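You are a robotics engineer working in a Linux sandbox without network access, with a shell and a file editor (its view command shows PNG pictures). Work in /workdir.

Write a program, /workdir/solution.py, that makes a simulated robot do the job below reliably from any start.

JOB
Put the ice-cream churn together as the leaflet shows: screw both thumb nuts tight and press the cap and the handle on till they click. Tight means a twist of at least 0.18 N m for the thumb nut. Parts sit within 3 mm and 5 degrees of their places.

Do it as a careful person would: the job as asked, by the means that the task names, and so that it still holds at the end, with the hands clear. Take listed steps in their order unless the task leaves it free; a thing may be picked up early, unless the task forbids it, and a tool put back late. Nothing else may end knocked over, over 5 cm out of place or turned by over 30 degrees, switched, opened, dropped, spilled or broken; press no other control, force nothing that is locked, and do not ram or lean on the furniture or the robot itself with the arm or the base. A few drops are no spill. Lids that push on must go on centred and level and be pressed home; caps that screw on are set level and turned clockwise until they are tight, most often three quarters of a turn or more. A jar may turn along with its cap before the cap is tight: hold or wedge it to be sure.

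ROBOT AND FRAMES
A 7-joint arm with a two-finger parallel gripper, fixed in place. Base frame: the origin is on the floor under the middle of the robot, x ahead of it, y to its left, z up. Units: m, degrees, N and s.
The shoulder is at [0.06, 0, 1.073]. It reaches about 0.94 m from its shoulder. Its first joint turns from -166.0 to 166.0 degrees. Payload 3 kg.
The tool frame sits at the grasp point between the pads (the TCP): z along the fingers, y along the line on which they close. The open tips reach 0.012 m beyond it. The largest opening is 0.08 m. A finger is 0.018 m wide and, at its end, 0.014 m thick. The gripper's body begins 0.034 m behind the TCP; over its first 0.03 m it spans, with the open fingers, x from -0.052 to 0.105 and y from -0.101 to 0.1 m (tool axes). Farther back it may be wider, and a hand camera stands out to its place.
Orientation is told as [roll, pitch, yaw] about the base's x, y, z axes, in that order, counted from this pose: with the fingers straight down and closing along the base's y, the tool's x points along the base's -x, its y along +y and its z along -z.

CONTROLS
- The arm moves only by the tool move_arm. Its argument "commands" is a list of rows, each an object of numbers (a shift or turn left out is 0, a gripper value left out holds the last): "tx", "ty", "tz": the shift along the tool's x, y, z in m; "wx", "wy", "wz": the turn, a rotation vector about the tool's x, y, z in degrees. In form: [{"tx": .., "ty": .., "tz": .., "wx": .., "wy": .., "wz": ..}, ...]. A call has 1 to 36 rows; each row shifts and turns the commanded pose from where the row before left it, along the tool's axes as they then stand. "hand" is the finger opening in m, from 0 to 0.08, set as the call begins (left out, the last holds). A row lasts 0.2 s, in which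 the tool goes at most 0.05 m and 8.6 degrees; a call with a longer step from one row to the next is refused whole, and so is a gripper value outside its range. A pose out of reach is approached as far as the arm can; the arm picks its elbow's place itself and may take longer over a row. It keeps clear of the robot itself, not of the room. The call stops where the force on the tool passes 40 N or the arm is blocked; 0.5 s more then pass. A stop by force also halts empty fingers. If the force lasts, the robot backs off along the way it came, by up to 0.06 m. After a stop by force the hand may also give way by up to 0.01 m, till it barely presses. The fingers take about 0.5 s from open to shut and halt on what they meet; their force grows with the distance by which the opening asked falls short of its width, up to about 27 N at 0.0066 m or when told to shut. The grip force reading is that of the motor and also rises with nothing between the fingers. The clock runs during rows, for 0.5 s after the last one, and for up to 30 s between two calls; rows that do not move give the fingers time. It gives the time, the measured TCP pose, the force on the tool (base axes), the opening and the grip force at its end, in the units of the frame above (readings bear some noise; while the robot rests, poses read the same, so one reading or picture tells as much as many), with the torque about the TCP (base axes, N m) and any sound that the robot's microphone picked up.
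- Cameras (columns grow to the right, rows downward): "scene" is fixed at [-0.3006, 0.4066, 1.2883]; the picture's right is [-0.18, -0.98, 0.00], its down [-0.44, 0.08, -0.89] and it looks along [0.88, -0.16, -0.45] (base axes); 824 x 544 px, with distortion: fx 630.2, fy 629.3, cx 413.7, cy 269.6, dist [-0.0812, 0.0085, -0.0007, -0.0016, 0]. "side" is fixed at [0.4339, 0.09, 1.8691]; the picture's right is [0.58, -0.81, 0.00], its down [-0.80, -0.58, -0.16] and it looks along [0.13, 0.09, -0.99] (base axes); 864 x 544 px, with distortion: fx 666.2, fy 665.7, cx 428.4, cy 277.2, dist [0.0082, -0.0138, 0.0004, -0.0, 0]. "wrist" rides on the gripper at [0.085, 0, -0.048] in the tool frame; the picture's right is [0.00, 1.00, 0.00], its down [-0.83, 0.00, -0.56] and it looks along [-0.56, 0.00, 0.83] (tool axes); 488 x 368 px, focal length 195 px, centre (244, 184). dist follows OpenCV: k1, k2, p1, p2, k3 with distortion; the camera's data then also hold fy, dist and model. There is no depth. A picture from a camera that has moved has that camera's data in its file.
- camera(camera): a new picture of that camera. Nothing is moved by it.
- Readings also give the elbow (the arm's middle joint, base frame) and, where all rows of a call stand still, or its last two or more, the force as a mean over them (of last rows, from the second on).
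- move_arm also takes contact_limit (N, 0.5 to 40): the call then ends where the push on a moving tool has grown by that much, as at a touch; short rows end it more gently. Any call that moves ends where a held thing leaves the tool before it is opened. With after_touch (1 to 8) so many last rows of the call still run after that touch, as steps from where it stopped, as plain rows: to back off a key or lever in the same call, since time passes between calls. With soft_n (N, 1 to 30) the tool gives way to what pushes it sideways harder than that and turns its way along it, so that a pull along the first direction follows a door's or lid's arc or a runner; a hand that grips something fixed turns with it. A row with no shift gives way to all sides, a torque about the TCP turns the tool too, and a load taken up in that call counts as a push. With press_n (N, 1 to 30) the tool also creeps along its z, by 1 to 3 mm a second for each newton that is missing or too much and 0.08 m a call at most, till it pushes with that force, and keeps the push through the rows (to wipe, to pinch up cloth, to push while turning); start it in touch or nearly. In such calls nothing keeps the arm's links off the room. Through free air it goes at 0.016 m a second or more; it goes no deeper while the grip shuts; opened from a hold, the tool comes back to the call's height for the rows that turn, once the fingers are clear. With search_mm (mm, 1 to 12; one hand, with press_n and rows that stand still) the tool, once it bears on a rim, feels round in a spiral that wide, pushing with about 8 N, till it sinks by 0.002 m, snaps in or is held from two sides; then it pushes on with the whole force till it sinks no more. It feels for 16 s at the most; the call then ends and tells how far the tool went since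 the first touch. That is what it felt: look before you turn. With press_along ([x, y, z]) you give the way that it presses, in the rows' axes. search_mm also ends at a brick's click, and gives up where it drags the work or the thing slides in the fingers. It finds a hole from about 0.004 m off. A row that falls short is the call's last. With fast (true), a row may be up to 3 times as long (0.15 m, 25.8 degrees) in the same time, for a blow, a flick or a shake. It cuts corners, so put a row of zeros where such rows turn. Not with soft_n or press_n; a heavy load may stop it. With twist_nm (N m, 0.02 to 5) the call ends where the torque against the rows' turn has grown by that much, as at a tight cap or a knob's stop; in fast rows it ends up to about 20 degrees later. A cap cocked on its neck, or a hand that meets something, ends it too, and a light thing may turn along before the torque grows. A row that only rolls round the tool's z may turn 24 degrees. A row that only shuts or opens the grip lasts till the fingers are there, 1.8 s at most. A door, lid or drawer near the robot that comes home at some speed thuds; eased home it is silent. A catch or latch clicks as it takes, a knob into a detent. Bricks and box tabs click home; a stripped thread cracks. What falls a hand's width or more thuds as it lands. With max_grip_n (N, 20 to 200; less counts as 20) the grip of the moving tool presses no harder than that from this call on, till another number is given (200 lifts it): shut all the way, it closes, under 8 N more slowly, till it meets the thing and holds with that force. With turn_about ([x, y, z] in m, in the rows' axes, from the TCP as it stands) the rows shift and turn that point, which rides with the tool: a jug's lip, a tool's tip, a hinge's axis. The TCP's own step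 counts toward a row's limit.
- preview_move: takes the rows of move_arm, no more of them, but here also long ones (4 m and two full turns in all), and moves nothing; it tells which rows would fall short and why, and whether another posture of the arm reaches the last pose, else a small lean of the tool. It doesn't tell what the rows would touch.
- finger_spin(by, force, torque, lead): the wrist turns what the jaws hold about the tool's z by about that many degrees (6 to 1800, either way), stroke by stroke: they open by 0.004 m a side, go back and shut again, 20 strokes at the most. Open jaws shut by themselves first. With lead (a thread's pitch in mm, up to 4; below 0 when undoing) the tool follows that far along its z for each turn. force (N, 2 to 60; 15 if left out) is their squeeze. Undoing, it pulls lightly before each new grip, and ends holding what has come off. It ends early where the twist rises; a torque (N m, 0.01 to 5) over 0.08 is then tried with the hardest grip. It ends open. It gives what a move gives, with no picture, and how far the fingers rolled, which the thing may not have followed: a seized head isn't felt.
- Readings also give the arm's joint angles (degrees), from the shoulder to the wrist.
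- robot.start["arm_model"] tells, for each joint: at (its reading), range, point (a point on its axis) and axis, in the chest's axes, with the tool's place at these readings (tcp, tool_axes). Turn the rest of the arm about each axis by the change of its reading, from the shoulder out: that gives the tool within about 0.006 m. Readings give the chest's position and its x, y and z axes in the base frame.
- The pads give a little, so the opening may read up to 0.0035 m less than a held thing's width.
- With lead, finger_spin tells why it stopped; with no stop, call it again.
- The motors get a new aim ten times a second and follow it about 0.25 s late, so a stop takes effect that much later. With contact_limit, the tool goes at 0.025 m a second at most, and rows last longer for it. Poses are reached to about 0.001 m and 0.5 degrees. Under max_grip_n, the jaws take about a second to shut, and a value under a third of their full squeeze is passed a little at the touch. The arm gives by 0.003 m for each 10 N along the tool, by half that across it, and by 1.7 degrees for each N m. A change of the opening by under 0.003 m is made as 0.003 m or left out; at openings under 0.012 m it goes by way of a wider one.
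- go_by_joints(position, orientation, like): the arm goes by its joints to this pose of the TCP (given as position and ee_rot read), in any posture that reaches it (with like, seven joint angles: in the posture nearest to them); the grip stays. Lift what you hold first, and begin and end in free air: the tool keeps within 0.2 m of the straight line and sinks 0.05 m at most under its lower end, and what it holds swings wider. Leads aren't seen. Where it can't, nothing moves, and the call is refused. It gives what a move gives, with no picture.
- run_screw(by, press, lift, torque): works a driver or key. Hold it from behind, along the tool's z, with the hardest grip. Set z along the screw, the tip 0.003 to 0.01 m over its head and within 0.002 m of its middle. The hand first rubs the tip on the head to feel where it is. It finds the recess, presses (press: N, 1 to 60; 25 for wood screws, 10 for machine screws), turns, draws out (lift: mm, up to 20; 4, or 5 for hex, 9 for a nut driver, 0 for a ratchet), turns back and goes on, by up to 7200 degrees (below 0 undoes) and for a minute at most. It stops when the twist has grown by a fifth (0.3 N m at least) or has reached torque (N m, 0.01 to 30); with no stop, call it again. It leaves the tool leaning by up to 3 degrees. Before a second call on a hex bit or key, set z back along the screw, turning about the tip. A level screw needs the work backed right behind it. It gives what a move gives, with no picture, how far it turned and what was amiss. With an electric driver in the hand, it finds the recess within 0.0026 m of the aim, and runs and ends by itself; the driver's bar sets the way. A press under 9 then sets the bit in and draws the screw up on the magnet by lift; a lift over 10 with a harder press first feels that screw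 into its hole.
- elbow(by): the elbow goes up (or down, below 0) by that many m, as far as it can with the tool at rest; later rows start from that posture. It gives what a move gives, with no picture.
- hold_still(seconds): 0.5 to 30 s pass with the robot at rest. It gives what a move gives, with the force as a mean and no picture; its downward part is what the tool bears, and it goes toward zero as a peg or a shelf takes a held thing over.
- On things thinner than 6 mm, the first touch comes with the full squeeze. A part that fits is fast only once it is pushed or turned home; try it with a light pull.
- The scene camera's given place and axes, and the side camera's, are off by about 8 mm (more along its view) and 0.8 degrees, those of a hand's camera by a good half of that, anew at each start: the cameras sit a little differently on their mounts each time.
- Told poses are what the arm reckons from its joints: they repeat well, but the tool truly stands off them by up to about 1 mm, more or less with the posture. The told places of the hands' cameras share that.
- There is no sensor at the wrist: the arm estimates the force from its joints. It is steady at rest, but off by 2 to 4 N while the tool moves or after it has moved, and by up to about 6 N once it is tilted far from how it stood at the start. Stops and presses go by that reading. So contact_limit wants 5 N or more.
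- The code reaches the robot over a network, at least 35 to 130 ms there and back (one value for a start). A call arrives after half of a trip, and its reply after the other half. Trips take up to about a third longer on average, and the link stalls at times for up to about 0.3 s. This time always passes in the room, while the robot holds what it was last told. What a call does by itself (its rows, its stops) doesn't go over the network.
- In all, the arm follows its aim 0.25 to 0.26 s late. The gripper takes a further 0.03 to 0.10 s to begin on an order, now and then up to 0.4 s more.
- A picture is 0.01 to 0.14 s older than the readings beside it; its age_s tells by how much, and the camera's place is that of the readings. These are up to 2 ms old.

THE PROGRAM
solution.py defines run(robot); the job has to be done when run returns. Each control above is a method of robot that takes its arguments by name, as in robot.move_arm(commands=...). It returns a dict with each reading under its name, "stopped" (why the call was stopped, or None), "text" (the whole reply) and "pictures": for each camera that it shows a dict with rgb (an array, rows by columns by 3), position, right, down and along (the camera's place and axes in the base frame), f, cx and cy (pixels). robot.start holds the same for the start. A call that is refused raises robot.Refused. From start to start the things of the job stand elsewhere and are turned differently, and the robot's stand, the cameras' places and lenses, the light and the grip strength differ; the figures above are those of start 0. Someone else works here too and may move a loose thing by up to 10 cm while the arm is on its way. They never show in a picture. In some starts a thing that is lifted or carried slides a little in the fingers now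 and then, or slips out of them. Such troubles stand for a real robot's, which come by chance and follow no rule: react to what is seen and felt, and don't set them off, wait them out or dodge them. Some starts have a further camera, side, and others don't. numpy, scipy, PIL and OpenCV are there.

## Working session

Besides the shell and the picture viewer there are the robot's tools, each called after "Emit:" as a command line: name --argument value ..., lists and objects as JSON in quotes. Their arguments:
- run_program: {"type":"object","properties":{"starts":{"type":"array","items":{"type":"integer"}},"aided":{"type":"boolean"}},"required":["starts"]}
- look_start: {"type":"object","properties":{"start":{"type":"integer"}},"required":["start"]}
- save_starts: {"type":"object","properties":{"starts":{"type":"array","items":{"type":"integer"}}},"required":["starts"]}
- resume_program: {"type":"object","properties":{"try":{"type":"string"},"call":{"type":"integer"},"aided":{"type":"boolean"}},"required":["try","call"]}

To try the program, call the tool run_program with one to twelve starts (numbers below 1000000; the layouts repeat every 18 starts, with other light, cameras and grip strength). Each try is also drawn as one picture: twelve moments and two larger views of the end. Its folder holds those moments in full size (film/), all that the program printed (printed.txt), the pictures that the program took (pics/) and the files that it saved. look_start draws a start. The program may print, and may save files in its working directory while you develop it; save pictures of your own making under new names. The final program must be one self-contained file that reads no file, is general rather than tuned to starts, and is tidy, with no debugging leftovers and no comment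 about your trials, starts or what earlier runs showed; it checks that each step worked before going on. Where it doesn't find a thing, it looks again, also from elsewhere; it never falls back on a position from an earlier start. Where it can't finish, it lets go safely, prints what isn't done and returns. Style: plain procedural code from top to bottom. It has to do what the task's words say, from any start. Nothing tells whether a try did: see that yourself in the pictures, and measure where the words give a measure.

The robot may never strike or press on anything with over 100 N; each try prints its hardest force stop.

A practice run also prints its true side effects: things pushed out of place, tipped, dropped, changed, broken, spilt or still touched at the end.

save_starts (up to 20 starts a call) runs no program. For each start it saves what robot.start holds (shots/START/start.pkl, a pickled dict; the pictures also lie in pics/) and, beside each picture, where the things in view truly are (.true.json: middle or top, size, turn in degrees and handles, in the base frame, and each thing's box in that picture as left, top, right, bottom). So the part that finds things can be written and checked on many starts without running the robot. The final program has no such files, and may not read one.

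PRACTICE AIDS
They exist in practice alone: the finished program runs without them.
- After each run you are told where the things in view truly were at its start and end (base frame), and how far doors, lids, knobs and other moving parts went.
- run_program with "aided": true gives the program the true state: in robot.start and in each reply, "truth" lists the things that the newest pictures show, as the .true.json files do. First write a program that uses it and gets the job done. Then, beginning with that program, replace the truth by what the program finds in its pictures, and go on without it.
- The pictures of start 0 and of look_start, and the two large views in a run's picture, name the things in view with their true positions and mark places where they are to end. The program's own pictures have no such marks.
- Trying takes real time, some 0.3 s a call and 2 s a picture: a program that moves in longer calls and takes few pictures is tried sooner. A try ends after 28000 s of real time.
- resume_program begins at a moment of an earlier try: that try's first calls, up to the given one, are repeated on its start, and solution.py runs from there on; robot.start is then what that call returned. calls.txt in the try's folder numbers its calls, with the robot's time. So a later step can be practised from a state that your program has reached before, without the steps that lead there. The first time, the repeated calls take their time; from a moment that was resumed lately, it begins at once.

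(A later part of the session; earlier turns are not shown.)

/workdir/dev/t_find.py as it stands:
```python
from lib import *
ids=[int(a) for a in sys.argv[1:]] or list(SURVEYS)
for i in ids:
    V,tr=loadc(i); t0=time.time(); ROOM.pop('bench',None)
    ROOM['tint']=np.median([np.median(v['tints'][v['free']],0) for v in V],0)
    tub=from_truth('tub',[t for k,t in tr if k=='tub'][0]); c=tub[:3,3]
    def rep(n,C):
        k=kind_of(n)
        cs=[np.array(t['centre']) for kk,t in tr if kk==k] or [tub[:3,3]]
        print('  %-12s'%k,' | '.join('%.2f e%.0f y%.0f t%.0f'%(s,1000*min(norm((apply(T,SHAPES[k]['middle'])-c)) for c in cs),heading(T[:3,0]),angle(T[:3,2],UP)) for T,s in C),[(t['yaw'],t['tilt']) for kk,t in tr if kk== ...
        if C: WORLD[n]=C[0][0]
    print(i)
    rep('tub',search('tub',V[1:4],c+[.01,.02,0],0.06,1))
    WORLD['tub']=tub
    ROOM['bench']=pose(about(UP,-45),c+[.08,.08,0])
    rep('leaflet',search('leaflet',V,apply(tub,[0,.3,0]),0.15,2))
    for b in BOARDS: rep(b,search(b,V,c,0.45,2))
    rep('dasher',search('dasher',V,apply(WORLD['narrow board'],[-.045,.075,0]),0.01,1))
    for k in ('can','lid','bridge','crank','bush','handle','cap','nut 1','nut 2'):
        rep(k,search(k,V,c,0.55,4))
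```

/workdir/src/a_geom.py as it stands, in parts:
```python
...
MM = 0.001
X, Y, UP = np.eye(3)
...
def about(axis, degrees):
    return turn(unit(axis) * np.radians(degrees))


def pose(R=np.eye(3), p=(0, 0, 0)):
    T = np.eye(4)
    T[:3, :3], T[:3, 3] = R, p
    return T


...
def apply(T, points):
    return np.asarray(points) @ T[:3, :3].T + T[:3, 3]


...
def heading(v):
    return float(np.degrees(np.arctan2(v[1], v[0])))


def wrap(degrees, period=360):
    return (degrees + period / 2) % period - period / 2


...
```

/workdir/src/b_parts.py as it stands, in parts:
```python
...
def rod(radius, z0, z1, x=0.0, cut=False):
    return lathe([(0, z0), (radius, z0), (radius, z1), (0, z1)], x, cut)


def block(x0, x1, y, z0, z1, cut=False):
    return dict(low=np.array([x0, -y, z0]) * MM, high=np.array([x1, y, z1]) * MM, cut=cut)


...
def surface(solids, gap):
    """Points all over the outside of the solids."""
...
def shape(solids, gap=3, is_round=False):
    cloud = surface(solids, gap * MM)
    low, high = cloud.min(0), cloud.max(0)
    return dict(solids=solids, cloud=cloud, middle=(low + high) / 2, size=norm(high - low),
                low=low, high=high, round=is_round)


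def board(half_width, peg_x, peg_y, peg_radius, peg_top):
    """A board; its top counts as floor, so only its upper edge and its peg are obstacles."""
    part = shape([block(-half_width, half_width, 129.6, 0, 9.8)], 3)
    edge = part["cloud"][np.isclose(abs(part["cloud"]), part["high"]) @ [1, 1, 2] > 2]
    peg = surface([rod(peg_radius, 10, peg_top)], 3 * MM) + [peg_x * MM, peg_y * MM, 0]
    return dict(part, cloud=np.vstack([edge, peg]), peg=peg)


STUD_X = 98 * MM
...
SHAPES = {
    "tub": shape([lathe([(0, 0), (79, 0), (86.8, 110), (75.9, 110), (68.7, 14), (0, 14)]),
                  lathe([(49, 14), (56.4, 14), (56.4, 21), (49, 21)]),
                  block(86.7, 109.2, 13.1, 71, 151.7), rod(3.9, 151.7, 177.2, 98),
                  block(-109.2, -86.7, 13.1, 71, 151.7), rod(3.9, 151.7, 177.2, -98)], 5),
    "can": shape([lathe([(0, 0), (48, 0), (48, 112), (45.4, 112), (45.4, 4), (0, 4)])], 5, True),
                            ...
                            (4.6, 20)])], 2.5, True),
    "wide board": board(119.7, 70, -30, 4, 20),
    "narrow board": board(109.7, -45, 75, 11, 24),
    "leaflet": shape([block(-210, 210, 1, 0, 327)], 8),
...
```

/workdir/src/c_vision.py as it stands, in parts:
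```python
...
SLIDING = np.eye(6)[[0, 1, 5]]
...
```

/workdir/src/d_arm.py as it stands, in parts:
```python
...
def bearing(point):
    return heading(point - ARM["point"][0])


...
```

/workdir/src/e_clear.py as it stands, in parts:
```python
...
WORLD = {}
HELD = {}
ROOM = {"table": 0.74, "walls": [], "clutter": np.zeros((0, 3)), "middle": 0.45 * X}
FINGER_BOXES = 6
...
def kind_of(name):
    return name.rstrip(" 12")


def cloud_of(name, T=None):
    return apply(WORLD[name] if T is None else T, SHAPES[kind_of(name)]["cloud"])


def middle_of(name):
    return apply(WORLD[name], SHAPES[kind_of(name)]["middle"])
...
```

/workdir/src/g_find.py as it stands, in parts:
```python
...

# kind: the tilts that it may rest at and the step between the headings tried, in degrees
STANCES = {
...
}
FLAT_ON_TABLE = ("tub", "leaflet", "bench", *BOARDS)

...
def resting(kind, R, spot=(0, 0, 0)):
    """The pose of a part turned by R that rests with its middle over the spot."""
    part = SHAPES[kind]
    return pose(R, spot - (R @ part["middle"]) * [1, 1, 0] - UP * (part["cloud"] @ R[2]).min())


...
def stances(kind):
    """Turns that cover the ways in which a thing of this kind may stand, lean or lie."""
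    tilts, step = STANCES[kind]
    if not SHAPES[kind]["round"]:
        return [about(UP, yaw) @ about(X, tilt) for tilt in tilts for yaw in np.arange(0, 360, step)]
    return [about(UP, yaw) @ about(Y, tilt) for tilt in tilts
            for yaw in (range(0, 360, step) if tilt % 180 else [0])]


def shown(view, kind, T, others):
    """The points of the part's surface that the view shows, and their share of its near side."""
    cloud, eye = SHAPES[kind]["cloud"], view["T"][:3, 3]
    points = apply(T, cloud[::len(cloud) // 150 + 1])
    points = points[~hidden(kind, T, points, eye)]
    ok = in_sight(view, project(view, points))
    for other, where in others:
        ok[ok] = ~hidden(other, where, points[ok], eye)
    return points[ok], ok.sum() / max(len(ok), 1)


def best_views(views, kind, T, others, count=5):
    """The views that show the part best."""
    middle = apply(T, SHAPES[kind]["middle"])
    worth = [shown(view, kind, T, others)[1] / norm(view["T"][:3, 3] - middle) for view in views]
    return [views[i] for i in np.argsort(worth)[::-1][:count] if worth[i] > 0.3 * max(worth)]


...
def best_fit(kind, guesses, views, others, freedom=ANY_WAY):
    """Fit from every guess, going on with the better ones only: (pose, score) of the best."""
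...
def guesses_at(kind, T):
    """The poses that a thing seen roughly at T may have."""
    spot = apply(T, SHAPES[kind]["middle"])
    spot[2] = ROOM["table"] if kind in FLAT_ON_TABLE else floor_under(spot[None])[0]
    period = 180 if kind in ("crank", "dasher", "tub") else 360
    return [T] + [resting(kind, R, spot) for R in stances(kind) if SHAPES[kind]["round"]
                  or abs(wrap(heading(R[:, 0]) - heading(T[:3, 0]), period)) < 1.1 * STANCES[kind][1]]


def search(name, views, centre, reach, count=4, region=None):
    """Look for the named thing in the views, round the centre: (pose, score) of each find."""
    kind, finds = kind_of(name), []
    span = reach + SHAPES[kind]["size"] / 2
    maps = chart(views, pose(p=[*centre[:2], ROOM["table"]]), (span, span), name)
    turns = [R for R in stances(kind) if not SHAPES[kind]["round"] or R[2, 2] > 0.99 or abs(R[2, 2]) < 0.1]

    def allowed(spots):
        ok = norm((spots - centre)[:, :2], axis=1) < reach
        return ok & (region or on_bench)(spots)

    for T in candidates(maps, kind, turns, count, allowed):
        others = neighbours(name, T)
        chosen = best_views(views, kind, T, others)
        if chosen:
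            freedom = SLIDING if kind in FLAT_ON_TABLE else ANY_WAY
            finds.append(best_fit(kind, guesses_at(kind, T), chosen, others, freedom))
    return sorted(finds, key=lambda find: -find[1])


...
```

View /workdir/v/t.png

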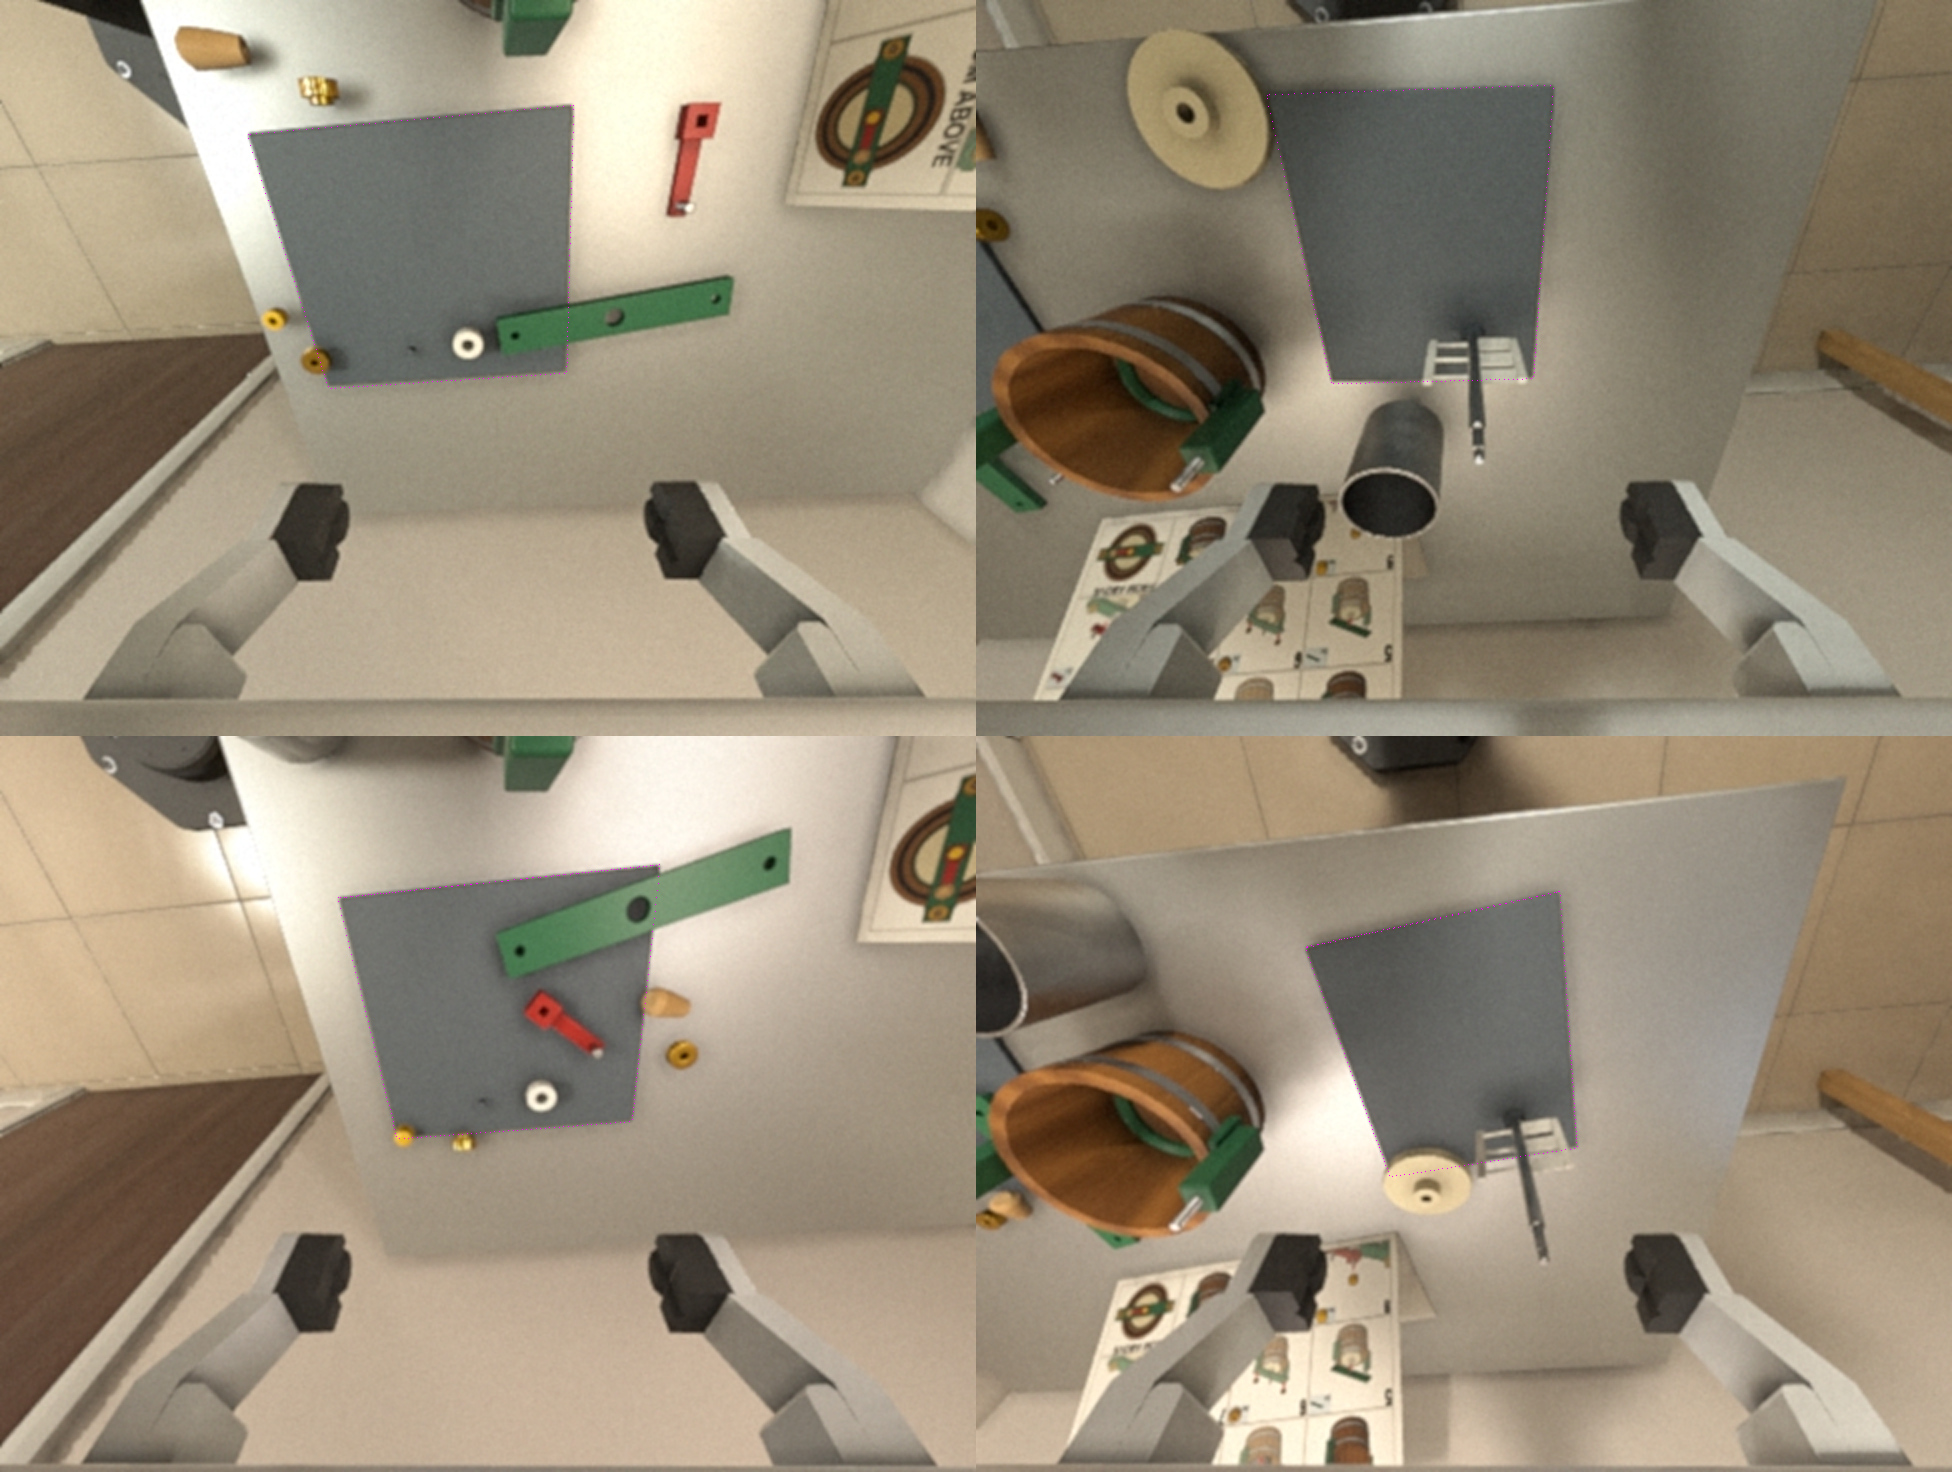

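```bash
cd /workdir; python3 - <<'E'
s=open('src/b_parts.py').read()
s=s.replace('''    return dict(solids=solids, cloud=cloud, middle=(low + high) / 2, size=norm(high - low),
                low=low, high=high, round=is_round)
''','''    return dict(solids=solids, cloud=cloud, bulk=cloud, middle=(low + high) / 2,
                size=norm(high - low), low=low, high=high, round=is_round)
''')
s=s.replace('''    part = shape([block(-half_width, half_width, 129.6, 0, 9.8)], 3)
    edge = part["cloud"][np.isclose(abs(part["cloud"]), part["high"]) @ [1, 1, 2] > 2]
    peg = surface([rod(peg_radius, 10, peg_top)], 3 * MM) + [peg_x * MM, peg_y * MM, 0]
    return dict(part, cloud=np.vstack([edge, peg]), peg=peg)
''','''    part = shape([block(-half_width, half_width, 129.6, 0, 9.8)], 3)
    edge = part["cloud"][np.isclose(abs(part["cloud"]), part["high"]) @ [1, 1, 2] > 2]
    foot = np.array([peg_x, peg_y, 10]) * MM
    peg = surface([rod(peg_radius, 0, peg_height)], 3 * MM) + foot
    return dict(part, bulk=np.vstack([edge, peg]), peg=peg, foot=foot)
''').replace('peg_radius, peg_top','peg_radius, peg_height').replace('board(119.7, 70, -30, 4, 20)','board(119.7, 70, -30, 4, 10)').replace('board(109.7, -45, 75, 11, 24)','board(109.7, -45, 75, 11, 14)')
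open('src/b_parts.py','w').write(s)
s=open('src/e_clear.py').read()
s=s.replace('SHAPES[kind_of(name)]["cloud"])\n\n\ndef middle_of','SHAPES[kind_of(name)]["bulk"])\n\n\ndef middle_of')
s=s.replace('''ROOM = {"table": 0.74, "walls": [], "clutter": np.zeros((0, 3)), "middle": 0.45 * X}''','''ROOM = {"table": 0.74, "walls": [], "clutter": np.zeros((0, 3))}''')
open('src/e_clear.py','w').write(s)
s=open('src/g_find.py').read()
i=s.index('# kind: the tilts that'); j=s.index('FLAT_ON_TABLE =')
s=s[:i]+'''# kind: the tilts that it may rest at, and the step and the range of the headings tried, in degrees
STANCES = {
    "tub": ((0,), 10, 90), "bench": ((0,), 1, 24), "leaflet": ((-36,), 3, 45),
    "wide board": ((0,), 3, 45), "narrow board": ((0,), 3, 45),
    "can": ((0, 12), 90, 180), "lid": ((0, 12, 180), 90, 180), "dasher": ((0,), 10, 90),
    "bridge": ((0,), 6, 90), "crank": ((0, 35, -35, 90, -90), 15, 180),
    "nut": ((0, 25, 50, 90, 130, 155, 180), 45, 180), "bush": ((0, 30, 90, 180), 45, 180),
    "cap": ((0, 30, 90, 150, 180), 45, 180), "handle": ((0, 65, 86, 105, 180), 30, 180),
}
'''+s[j:]
i=s.index('    tilts, step = STANCES'); j=s.index('def shown(')
s=s[:i]+'''    tilts, step, limit = STANCES[kind]
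    yaws = ROOM["right"] + np.arange(-limit, limit, step)
    if not SHAPES[kind]["round"]:
        return [about(UP, yaw) @ about(X, tilt) for tilt in tilts for yaw in yaws]
    return [about(UP, yaw) @ about(Y, tilt) for tilt in tilts for yaw in (yaws if tilt % 180 else [0])]


'''+s[j:]
i=s.index('    period = 180'); j=s.index('def search(')
s=s[:i]+'''    turns = stances(kind)
    if not SHAPES[kind]["round"] and kind not in ("tub", "dasher"):
        turns = [R for R in turns if abs(wrap(heading(R[:, 0]) - heading(T[:3, 0]), 180)) < 1.1 * STANCES[kind][1]]
    return [T] + [resting(kind, R, spot) for R in turns]


'''+s[j:]
s=s.replace('''    turns = [R for R in stances(kind) if not SHAPES[kind]["round"] or R[2, 2] > 0.99 or abs(R[2, 2]) < 0.1]
''','''    turns = [R for R in stances(kind) if R[2, 2] > 0.99 or abs(R[2, 2]) < 0.1 or kind == "leaflet"]
''')
open('src/g_find.py','w').write(s)
E
cd dev; python3 - <<'E'
s=open('t_find.py').read()
s=s.replace("    rep('tub',search","    ROOM['right']=bearing(c)-90\n    rep('tub',search")
s=s.replace("    WORLD['tub']=tub\n    ROOM['bench']=pose(about(UP,-45),c+[.08,.08,0])\n","    ROOM['right']=heading(WORLD['tub'][:3,0])\n    C=search('bench',V,c,0.25,3); print('bench',[('%.2f'%s,(about(UP,45)@(T[:3,3]-c)*1000).round(),round(heading(T[:3,0]),1)) for T,s in C]); ROOM['bench']=C[0][0]\n")
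s=s.replace("search('dasher',V,apply(WORLD['narrow board'],[-.045,.075,0]),0.01,1)","(lambda T:[best_fit('dasher',guesses_at('dasher',T),best_views(V,'dasher',T,[]),[],SLIDING)])(WORLD['narrow board']@pose(p=SHAPES['narrow board']['foot']))")
s=s.replace("for T,s in C),[","for T,s in C[:3]),[")
open('t_find.py','w').write(s)
E
(python3 t_find.py 0 1 2 3 4 5 > /tmp/a.txt &  python3 t_find.py 6 8 10 12 14 17 > /tmp/b.txt; wait); cat /tmp/a.txt /tmp/b.txt
```

```text
0
  tub          0.38 e1 y-52 t0 [(-52.0, 0)] 6.0s
bench [('0.30', array([  5., 146.,   1.]), -45.0), ('0.30', array([  5., 146.,   1.]), -45.0), ('0.21', array([-195.,  146.,    1.]), -45.0)]
  leaflet      0.40 e8 y-42 t36 | 0.30 e108 y-42 t36 [(-43.0, 0)] 15.2s
  wide board   0.52 e5 y-48 t0 | 0.39 e572 y-47 t0 [(-49.0, 0)] 18.9s
  narrow board 0.51 e7 y-47 t0 | 0.34 e46 y-47 t0 [(-47.0, 0)] 22.4s
  dasher       0.55 e1 y-47 t0 [(-47.0, 0)] 25.3s
  can          0.60 e1 y156 t0 | 0.39 e3 y-133 t3 | 0.34 e5 y14 t4 [(50.0, 0)] 31.5s
  lid          0.56 e2 y-51 t0 | 0.56 e2 y148 t0 | 0.55 e2 y10 t0 [(12.0, 0)] 37.3s
  bridge       0.56 e1 y-39 t2 | 0.40 e18 y-39 t2 | 0.36 e30 y-39 t2 [(141.0, 0)] 43.8s
  crank        0.38 e2 y33 t38 | 0.31 e6 y43 t35 | 0.21 e13 y10 t37 [(33.0, 34)] 54.9s
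  bush         0.61 e1 y-4 t1 | 0.15 e515 y-57 t75 | 0.15 e598 y24 t37 [(-49.0, 0)] 60.4s
  handle       0.50 e1 y-129 t87 | 0.49 e1 y66 t87 | 0.29 e8 y89 t69 [(-34.0, 86)] 66.6s
  cap          0.41 e2 y-47 t1 | 0.25 e203 y-64 t92 | 0.23 e195 y-87 t90 [(-40.0, 0)] 72.3s
  nut          0.55 e1 y1 t2 | 0.52 e1 y-141 t1 | 0.25 e6 y-65 t98 [(-90.0, 0), (-165.0, 0)] 81.1s
  nut          0.52 e1 y-141 t1 | 0.25 e6 y-65 t98 | 0.20 e17 y53 t58 [(-90.0, 0), (-165.0, 0)] 90.0s
1
  tub          0.29 e1 y-139 t0 [(-51.0, 0)] 6.8s
bench [('0.23', array([-188.,   10.,    1.]), -134.8), ('0.14', array([229.,  -3.,   1.]), -136.0), ('0.10', array([229.,  83.,   1.]), -133.0)]
  leaflet      0.12 e117 y-145 t36 | 0.11 e173 y-161 t36 [(-42.0, 0)] 16.5s
  wide board   0.25 e581 y-136 t0 | 0.25 e580 y-136 t0 [(-45.0, 0)] 21.2s
  narrow board 0.25 e29 y-136 t0 | 0.25 e29 y-136 t0 [(-46.0, 0)] 25.5s
  dasher       0.11 e89 y122 t0 [(-46.0, 0)] 28.6s
  can          0.49 e1 y-12 t0 | 0.17 e450 y-7 t2 | 0.13 e97 y-144 t10 [(-146.0, 0)] 35.7s
  lid          0.52 e1 y-27 t0 | 0.52 e1 y126 t0 | 0.51 e1 y-26 t0 [(32.0, 0)] 44.8s
  bridge       0.11 e166 y135 t8 | 0.07 e204 y140 t6 | 0.06 e183 y143 t7 [(-21.0, 0)] 53.0s
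  crank        0.10 e477 y54 t88 | 0.09 e445 y133 t24 | 0.07 e592 y-49 t41 [(-136.0, 0)] 67.0s
  bush         0.29 e316 y27 t93 | 0.17 e296 y0 t55 | 0.16 e207 y-69 t61 [(-45.0, 0)] 74.8s
  handle       0.11 e911 y-166 t153 | 0.11 e847 y118 t70 | 0.10 e851 y175 t35 [(-119.0, 86)] 78.9s
  cap          0.40 e1 y8 t1 | 0.26 e74 y-41 t29 | 0.10 e111 y96 t45 [(162.0, 0)] 85.8s
  nut          0.48 e1 y152 t2 | 0.32 e1 y-175 t51 | 0.18 e19 y128 t66 [(15.0, 47), (148.0, 0)] 93.8s
  nut          0.32 e1 y-175 t51 | 0.16 e294 y97 t137 | 0.13 e411 y48 t99 [(15.0, 47), (148.0, 0)] 101.7s
2
  tub          0.31 e1 y-48 t0 [(-48.0, 0)] 5.9s
bench [('0.30', array([ 21., 129.,   1.]), -45.0), ('0.30', array([ 21., 129.,   1.]), -45.0), ('0.28', array([ 21., 129.,   1.]), -45.0)]
  leaflet      0.33 e4 y-30 t36 | 0.26 e110 y-31 t36 [(-30.0, 0)] 15.2s
  wide board   0.47 e5 y-47 t0 | 0.35 e566 y-52 t0 [(-47.0, 0)] 18.8s
  narrow board 0.42 e7 y-52 t0 | 0.39 e544 y-47 t0 [(-52.0, 0)] 22.3s
  dasher       0.43 e1 y-52 t0 [(-52.0, 0)] 25.4s
  can          0.47 e2 y168 t0 | 0.15 e266 y-115 t16 | 0.12 e421 y48 t16 [(-143.0, 0)] 30.5s
  lid          0.50 e1 y17 t7 | 0.50 e1 y-50 t7 | 0.17 e13 y-111 t19 [(-8.0, 8)] 37.0s
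  bridge       0.50 e1 y-47 t2 | 0.38 e19 y-47 t3 | 0.38 e17 y-47 t3 [(-47.0, 0)] 43.3s
  crank        0.44 e0 y-87 t1 | 0.29 e11 y-83 t109 | 0.23 e23 y-86 t96 [(-87.0, 0)] 55.7s
  bush         0.57 e1 y2 t2 | 0.20 e200 y96 t77 | 0.15 e587 y19 t18 [(-47.0, 0)] 63.3s
  handle       0.44 e1 y65 t87 | 0.17 e21 y76 t62 | 0.16 e16 y84 t110 [(-119.0, 86)] 69.3s
  cap          0.43 e1 y-17 t2 | 0.22 e154 y24 t119 | 0.20 e176 y-67 t113 [(61.0, 0)] 74.7s
  nut          0.43 e1 y-135 t6 | 0.41 e1 y33 t2 | 0.18 e16 y177 t64 [(28.0, 0), (-77.0, 0)] 82.1s
  nut          0.41 e1 y33 t2 | 0.18 e16 y177 t64 | 0.17 e14 y153 t39 [(28.0, 0), (-77.0, 0)] 88.9s
3
  tub          0.33 e1 y-51 t0 [(-50.0, 0)] 6.2s
bench [('0.27', array([ -0., 180.,   1.]), -45.0), ('0.27', array([ -0., 180.,   1.]), -45.0), ('0.18', array([-147.,  180.,    1.]), -45.0)]
  leaflet      0.36 e10 y-36 t36 | 0.31 e110 y-37 t36 [(-36.0, 0)] 15.8s
  wide board   0.45 e5 y-45 t0 | 0.30 e577 y-39 t0 [(-45.0, 0)] 19.6s
  narrow board 0.38 e7 y-39 t0 | 0.36 e558 y-45 t0 [(-39.0, 0)] 23.4s
  dasher       0.39 e1 y-38 t0 [(-39.0, 0)] 26.7s
  can          0.44 e0 y35 t0 | 0.43 e1 y90 t0 | 0.10 e397 y37 t13 [(-133.0, 0)] 34.3s
  lid          0.45 e1 y-114 t8 | 0.44 e1 y-128 t8 | 0.27 e4 y-88 t5 [(-33.0, 8)] 40.3s
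  bridge       0.48 e1 y-121 t2 | 0.36 e18 y-121 t2 | 0.35 e18 y-121 t2 [(-122.0, 0)] 48.6s
  crank        0.36 e1 y4 t2 | 0.25 e13 y9 t122 | 0.22 e17 y-178 t20 [(4.0, 0)] 63.4s
  bush         0.49 e2 y-20 t3 | 0.42 e632 y-11 t67 | 0.13 e582 y-92 t88 [(-45.0, 0)] 69.0s
  handle       0.43 e1 y-113 t67 | 0.43 e2 y-92 t67 | 0.21 e15 y68 t68 [(13.0, 68)] 77.7s
  cap          0.34 e2 y73 t6 | 0.30 e1 y-66 t172 | 0.21 e294 y51 t148 [(55.0, 0)] 82.4s
  nut          0.39 e1 y-64 t6 | 0.38 e1 y128 t5 | 0.27 e2 y-99 t44 [(-167.0, 0), (51.0, 54)] 90.0s
  nut          0.27 e2 y-99 t44 | 0.26 e3 y-158 t39 | 0.06 e890 y-105 t121 [(-167.0, 0), (51.0, 54)] 95.2s
4
  tub          0.14 e12 y-53 t0 [(-51.0, 0)] 5.6s
bench [('0.32', array([-14., 127.,   1.]), -45.1), ('0.32', array([-14., 127.,   1.]), -45.1), ('0.30', array([-17., 127.,   1.]), -45.1)]
  leaflet      0.47 e10 y-43 t36 | 0.30 e108 y-43 t36 [(-43.0, 0)] 14.2s
  wide board   0.51 e5 y-45 t0 | 0.33 e34 y-45 t0 [(-45.0, 0)] 18.0s
  narrow board 0.44 e7 y-40 t0 | 0.39 e551 y-45 t0 [(-40.0, 0)] 21.7s
  dasher       0.53 e1 y-41 t0 [(-40.0, 0)] 24.7s
  can          0.51 e1 y-130 t0 | 0.07 e264 y-46 t14 | 0.06 e286 y-1 t6 [(109.0, 0)] 32.1s
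  lid          0.55 e1 y-48 t7 | 0.55 e1 y-167 t7 | 0.35 e18 y166 t175 [(49.0, 7)] 37.3s
  bridge       0.58 e1 y-60 t1 | 0.42 e18 y-60 t2 | 0.41 e19 y-60 t1 [(-60.0, 0)] 45.1s
  crank        0.45 e1 y135 t1 | 0.17 e22 y-39 t64 | 0.17 e21 y136 t116 [(135.0, 0)] 60.5s
  bush         0.20 e583 y78 t22 | 0.19 e554 y96 t53 | 0.19 e527 y35 t54 [(-45.0, 0)] 66.4s
  handle       0.42 e1 y-163 t87 | 0.24 e25 y87 t35 | 0.17 e11 y-29 t48 [(-169.0, 86)] 71.7s
  cap          0.44 e1 y-178 t90 | 0.24 e221 y101 t144 | 0.22 e170 y117 t36 [(-55.0, 86)] 77.1s
  nut          0.53 e2 y60 t20 | 0.53 e1 y165 t0 | 0.20 e18 y-28 t64 [(83.0, 16), (-72.0, 0)] 84.8s
  nut          0.53 e1 y165 t0 | 0.16 e16 y-37 t75 | 0.09 e222 y175 t58 [(83.0, 16), (-72.0, 0)] 92.4s
5
  tub          0.27 e1 y28 t0 [(-46.0, 0)] 6.5s
bench [('0.31', array([-214.,  -69.,    1.]), 44.7), ('0.30', array([-214.,  -42.,    1.]), 44.8), ('0.27', array([-214.,   38.,    1.]), 44.8)]
  leaflet      0.14 e125 y44 t36 | 0.12 e98 y51 t36 [(-37.0, 0)] 14.8s
  wide board   0.20 e587 y52 t0 | 0.18 e585 y52 t0 [(-45.0, 0)] 19.0s
  narrow board 0.20 e30 y52 t0 | 0.17 e30 y52 t0 [(-38.0, 0)] 23.9s
  dasher       0.08 e118 y-37 t0 [(-38.0, 0)] 26.9s
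  can          0.42 e1 y-64 t0 | 0.42 e1 y-35 t0 | 0.23 e13 y-69 t12 [(-42.0, 0)] 32.9s
  lid          0.49 e1 y-63 t9 | 0.48 e1 y-2 t9 | 0.48 e1 y-13 t9 [(-122.0, 9)] 39.9s
  bridge       0.27 e66 y-45 t2 | 0.27 e93 y-45 t2 | 0.20 e109 y-45 t14 [(-45.0, 0)] 48.9s
  crank        0.09 e660 y56 t93 | 0.09 e626 y55 t89 | 0.09 e639 y52 t78 [(139.0, 0)] 60.0s
  bush         0.19 e320 y99 t58 | 0.14 e540 y107 t69 | 0.12 e532 y129 t69 [(-45.0, 0)] 66.4s
  handle       0.17 e249 y-141 t80 | 0.16 e264 y-122 t61 | 0.13 e335 y69 t54 [(17.0, 103)] 74.6s
  cap          0.36 e2 y-163 t2 | 0.09 e628 y47 t40 | 0.06 e21 y-102 t107 [(165.0, 0)] 79.1s
  nut          0.25 e398 y12 t129 | 0.11 e502 y39 t100 | 0.07 e550 y54 t60 [(-56.0, 16), (138.0, 0)] 87.5s
  nut          0.25 e389 y36 t81 | 0.17 e371 y6 t25 | 0.11 e502 y39 t100 [(-56.0, 16), (138.0, 0)] 95.9s
6
  tub          0.15 e11 y-46 t0 [(-40.0, 0)] 5.6s
bench [('0.24', array([ -7., 123.,   1.]), -45.1), ('0.24', array([ -7., 123.,   1.]), -45.1), ('0.19', array([-147.,  123.,    1.]), -45.0)]
  leaflet      0.29 e5 y-56 t36 | 0.25 e36 y-56 t36 [(-56.0, 0)] 15.8s
  wide board   0.37 e5 y-45 t0 | 0.23 e17 y-45 t0 [(-45.0, 0)] 19.7s
  narrow board 0.34 e7 y-49 t0 | 0.32 e546 y-45 t0 [(-49.0, 0)] 23.6s
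  dasher       0.34 e2 y-49 t0 [(-49.0, 0)] 26.7s
  can          0.38 e2 y113 t0 | 0.18 e22 y-102 t14 | 0.14 e275 y-144 t16 [(169.0, 0)] 32.7s
  lid          0.43 e3 y-44 t1 | 0.43 e3 y-41 t1 | 0.16 e22 y-3 t5 [(-141.0, 0)] 37.9s
  bridge       0.41 e2 y38 t1 | 0.32 e20 y39 t2 | 0.31 e18 y-141 t2 [(-141.0, 0)] 45.6s
  crank        0.33 e4 y-35 t1 | 0.23 e17 y-30 t116 | 0.21 e18 y145 t22 [(-35.0, 0)] 62.6s
  bush         0.48 e1 y-3 t2 | 0.15 e474 y-15 t41 | 0.15 e499 y166 t59 [(-45.0, 0)] 68.7s
  handle       0.37 e2 y-89 t87 | 0.21 e9 y108 t62 | 0.20 e19 y138 t63 [(80.0, 86)] 74.8s
  cap          0.38 e1 y116 t3 | 0.19 e127 y173 t74 | 0.18 e61 y-1 t36 [(26.0, 0)] 79.8s
  nut          0.38 e2 y136 t4 | 0.37 e3 y-138 t32 | 0.16 e22 y-34 t95 [(167.0, 0), (57.0, 0)] 86.7s
  nut          0.37 e3 y-138 t32 | 0.25 e301 y49 t94 | 0.20 e51 y12 t104 [(167.0, 0), (57.0, 0)] 93.9s
8
  tub          0.29 e1 y26 t0 [(-48.0, 0)] 6.9s
bench [('0.25', array([-210.,   11.,    1.]), 44.7), ('0.25', array([-210.,  -78.,    1.]), 44.8), ('0.08', array([246.,   6.,   1.]), 42.9)]
  leaflet      0.14 e92 y47 t36 | 0.13 e109 y56 t36 [(-40.0, 0)] 15.9s
  wide board   0.25 e539 y43 t0 | 0.20 e543 y43 t0 [(-44.0, 0)] 19.9s
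  narrow board 0.24 e30 y43 t0 | 0.17 e64 y45 t0 [(-47.0, 0)] 23.4s
  dasher       0.07 e149 y43 t0 [(-47.0, 0)] 26.5s
  can          0.45 e2 y133 t0 | 0.22 e19 y55 t12 | 0.22 e18 y146 t11 [(132.0, 0)] 31.6s
  lid          0.38 e1 y101 t1 | 0.26 e2 y76 t5 | 0.16 e6 y44 t13 [(141.0, 0)] 38.2s
  bridge       0.09 e121 y-44 t35 | 0.09 e133 y-44 t14 | 0.07 e150 y-44 t2 [(51.0, 4)] 46.3s
  crank        0.34 e0 y-46 t6 | 0.21 e18 y-49 t114 | 0.19 e25 y-47 t30 [(-47.0, 0)] 65.4s
  bush         0.20 e320 y95 t73 | 0.19 e321 y150 t88 | 0.18 e353 y176 t75 [(-44.0, 0)] 71.4s
  handle       0.38 e2 y-48 t85 | 0.20 e24 y-43 t45 | 0.18 e29 y166 t56 [(-32.0, 86)] 78.0s
  cap          0.23 e204 y-175 t164 | 0.07 e699 y41 t97 | 0.03 e675 y-167 t135 [(-119.0, 180)] 83.0s
  nut          0.11 e458 y-171 t96 | 0.10 e530 y33 t47 | 0.08 e493 y-85 t126 [(43.0, 90), (111.0, 0)] 90.5s
  nut          0.12 e390 y51 t125 | 0.10 e530 y33 t47 | 0.08 e493 y-85 t126 [(43.0, 90), (111.0, 0)] 97.1s
10
  tub          0.30 e1 y-48 t0 [(-48.0, 0)] 5.9s
bench [('0.23', array([  6., 131.,   1.]), -44.9), ('0.23', array([  6., 131.,   1.]), -44.9), ('0.15', array([-59., 131.,   1.]), -44.9)]
  leaflet      0.29 e5 y-55 t36 | 0.22 e107 y-54 t36 [(-55.0, 0)] 14.6s
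  wide board   0.45 e5 y-35 t0 | 0.29 e548 y-44 t0 [(-35.0, 0)] 18.2s
  narrow board 0.37 e527 y-35 t0 | 0.36 e7 y-45 t0 [(-44.0, 0)] 21.6s
  dasher       0.06 e525 y-79 t0 [(-44.0, 0)] 25.1s
  can          0.34 e1 y34 t0 | 0.34 e1 y-16 t0 | 0.10 e174 y50 t6 [(101.0, 0)] 30.3s
  lid          0.46 e1 y-20 t6 | 0.45 e0 y-31 t6 | 0.44 e0 y84 t6 [(128.0, 6)] 35.2s
  bridge       0.46 e1 y-115 t1 | 0.33 e17 y-115 t1 | 0.32 e19 y-115 t1 [(-115.0, 0)] 43.9s
  crank        0.35 e1 y57 t1 | 0.19 e19 y60 t109 | 0.19 e23 y56 t4 [(56.0, 0)] 57.9s
  bush         0.47 e2 y-13 t2 | 0.15 e484 y-108 t97 | 0.13 e219 y-148 t102 [(-35.0, 0)] 65.7s
  handle       0.39 e1 y-145 t86 | 0.39 e1 y74 t86 | 0.39 e1 y-121 t86 [(50.0, 86)] 73.9s
  cap          0.34 e1 y148 t7 | 0.19 e382 y-166 t163 | 0.18 e123 y78 t96 [(67.0, 0)] 79.7s
  nut          0.40 e1 y69 t1 | 0.36 e3 y-106 t3 | 0.25 e6 y-93 t48 [(103.0, 0), (36.0, 0)] 87.5s
  nut          0.36 e3 y-106 t3 | 0.25 e6 y-84 t62 | 0.16 e12 y-43 t76 [(103.0, 0), (36.0, 0)] 94.1s
12
  tub          0.38 e1 y-47 t0 [(-47.0, 0)] 6.8s
bench [('0.30', array([ -8., 127.,   1.]), -44.9), ('0.30', array([ -8., 127.,   1.]), -44.9), ('0.28', array([ -9., 127.,   1.]), -45.0)]
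  leaflet      0.50 e6 y-52 t36 | 0.35 e110 y-52 t36 [(-52.0, 0)] 17.8s
  wide board   0.62 e5 y-45 t0 | 0.38 e22 y-45 t0 [(-45.0, 0)] 21.3s
  narrow board 0.50 e544 y-45 t0 | 0.36 e564 y-45 t0 [(-50.0, 0)] 24.8s
  dasher       0.03 e534 y43 t0 [(-50.0, 0)] 28.1s
  can          0.55 e1 y160 t10 | 0.13 e241 y-116 t17 | 0.06 e197 y35 t7 [(49.0, 11)] 35.2s
  lid          0.59 e1 y138 t7 | 0.59 e1 y-25 t7 | 0.58 e1 y17 t7 [(-140.0, 7)] 40.1s
  bridge       0.65 e1 y-57 t1 | 0.64 e1 y-57 t1 | 0.46 e19 y-57 t1 [(123.0, 0)] 48.3s
  crank        0.53 e1 y-47 t1 | 0.37 e8 y-47 t1 | 0.19 e19 y115 t102 [(-47.0, 0)] 60.1s
  bush         0.65 e1 y159 t1 | 0.22 e285 y33 t91 | 0.17 e501 y178 t89 [(-45.0, 0)] 66.7s
  handle       0.44 e0 y-121 t87 | 0.19 e12 y24 t18 | 0.17 e16 y74 t64 [(-83.0, 86)] 72.8s
  cap          0.45 e1 y-133 t1 | 0.21 e359 y-9 t157 | 0.15 e138 y49 t145 [(48.0, 0)] 78.2s
  nut          0.50 e0 y22 t1 | 0.44 e5 y114 t89 | 0.35 e2 y-72 t84 [(170.0, 0), (43.0, 90)] 85.3s
  nut          0.45 e5 y-140 t89 | 0.44 e5 y114 t89 | 0.35 e2 y-72 t84 [(170.0, 0), (43.0, 90)] 92.7s
14
  tub          0.29 e1 y-52 t0 [(-52.0, 0)] 5.8s
bench [('0.23', array([-14., 174.,   1.]), -44.9), ('0.23', array([-15., 174.,   1.]), -44.9), ('0.14', array([-132.,  174.,    1.]), -44.9)]
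  leaflet      0.27 e9 y-52 t36 | 0.22 e107 y-46 t36 [(-47.0, 0)] 13.8s
  wide board   0.32 e5 y-45 t0 | 0.24 e20 y-45 t0 [(-45.0, 0)] 17.4s
  narrow board 0.30 e7 y-54 t0 | 0.27 e525 y-45 t0 [(-54.0, 0)] 20.9s
  dasher       0.36 e1 y-55 t0 [(-54.0, 0)] 24.3s
  can          0.33 e3 y10 t9 | 0.33 e3 y9 t9 | 0.33 e2 y11 t9 [(-45.0, 8)] 31.7s
  lid          0.30 e1 y-57 t16 | 0.29 e1 y-49 t16 | 0.29 e1 y169 t16 [(56.0, 16)] 36.9s
  bridge       0.42 e1 y-39 t2 | 0.33 e16 y-40 t16 | 0.33 e20 y-39 t16 [(-39.0, 0)] 44.5s
  crank        0.29 e4 y101 t11 | 0.24 e15 y102 t143 | 0.23 e15 y105 t34 [(101.0, 7)] 55.6s
  bush         0.46 e1 y149 t4 | 0.13 e367 y36 t53 | 0.13 e425 y86 t52 [(-45.0, 0)] 61.9s
  handle       0.34 e1 y-82 t88 | 0.33 e2 y89 t88 | 0.25 e5 y110 t79 [(114.0, 86)] 69.1s
  cap          0.29 e1 y-136 t3 | 0.20 e168 y-56 t21 | 0.18 e313 y-123 t162 [(-172.0, 0)] 74.8s
  nut          0.38 e1 y144 t3 | 0.33 e2 y48 t4 | 0.27 e5 y12 t49 [(-68.0, 0), (162.0, 0)] 82.9s
  nut          0.33 e2 y48 t4 | 0.19 e11 y50 t88 | 0.13 e12 y104 t43 [(-68.0, 0), (162.0, 0)] 92.7s
17
  tub          0.31 e1 y-44 t0 [(-44.0, 0)] 6.7s
bench [('0.26', array([  5., 130.,   1.]), -45.0), ('0.24', array([  5., 130.,   1.]), -45.0), ('0.24', array([  5., 130.,   1.]), -45.0)]
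  leaflet      0.34 e3 y-25 t36 | 0.25 e115 y-25 t36 [(-25.0, 0)] 16.0s
  wide board   0.42 e5 y-51 t0 | 0.29 e25 y-51 t0 [(-51.0, 0)] 19.8s
  narrow board 0.36 e526 y-51 t0 | 0.35 e7 y-44 t0 [(-44.0, 0)] 23.6s
  dasher       0.09 e536 y-81 t0 [(-44.0, 0)] 27.3s
  can          0.41 e1 y-10 t0 | 0.16 e212 y10 t1 | 0.14 e205 y-21 t10 [(-10.0, 0)] 33.2s
  lid          0.52 e1 y6 t10 | 0.52 e1 y-5 t10 | 0.52 e1 y-1 t10 [(11.0, 11)] 39.0s
  bridge       0.46 e2 y-69 t3 | 0.34 e18 y-69 t2 | 0.33 e19 y-69 t5 [(-69.0, 0)] 48.8s
  crank        0.40 e1 y63 t11 | 0.21 e22 y62 t9 | 0.18 e21 y72 t96 [(63.0, 11)] 61.6s
  bush         0.54 e1 y97 t2 | 0.16 e491 y-168 t75 | 0.15 e531 y-155 t3 [(-51.0, 0)] 69.2s
  handle       0.36 e2 y-4 t89 | 0.36 e2 y178 t89 | 0.24 e8 y113 t44 [(-180.0, 86)] 76.5s
  cap          0.38 e1 y116 t1 | 0.19 e140 y-36 t145 | 0.19 e267 y107 t134 [(-49.0, 0)] 82.4s
  nut          0.41 e2 y-96 t36 | 0.40 e2 y54 t6 | 0.13 e25 y-81 t134 [(-133.0, 0), (-41.0, 36)] 89.2s
  nut          0.40 e2 y54 t6 | 0.13 e19 y-43 t29 | 0.13 e38 y39 t67 [(-133.0, 0), (-41.0, 36)] 95.3s
```

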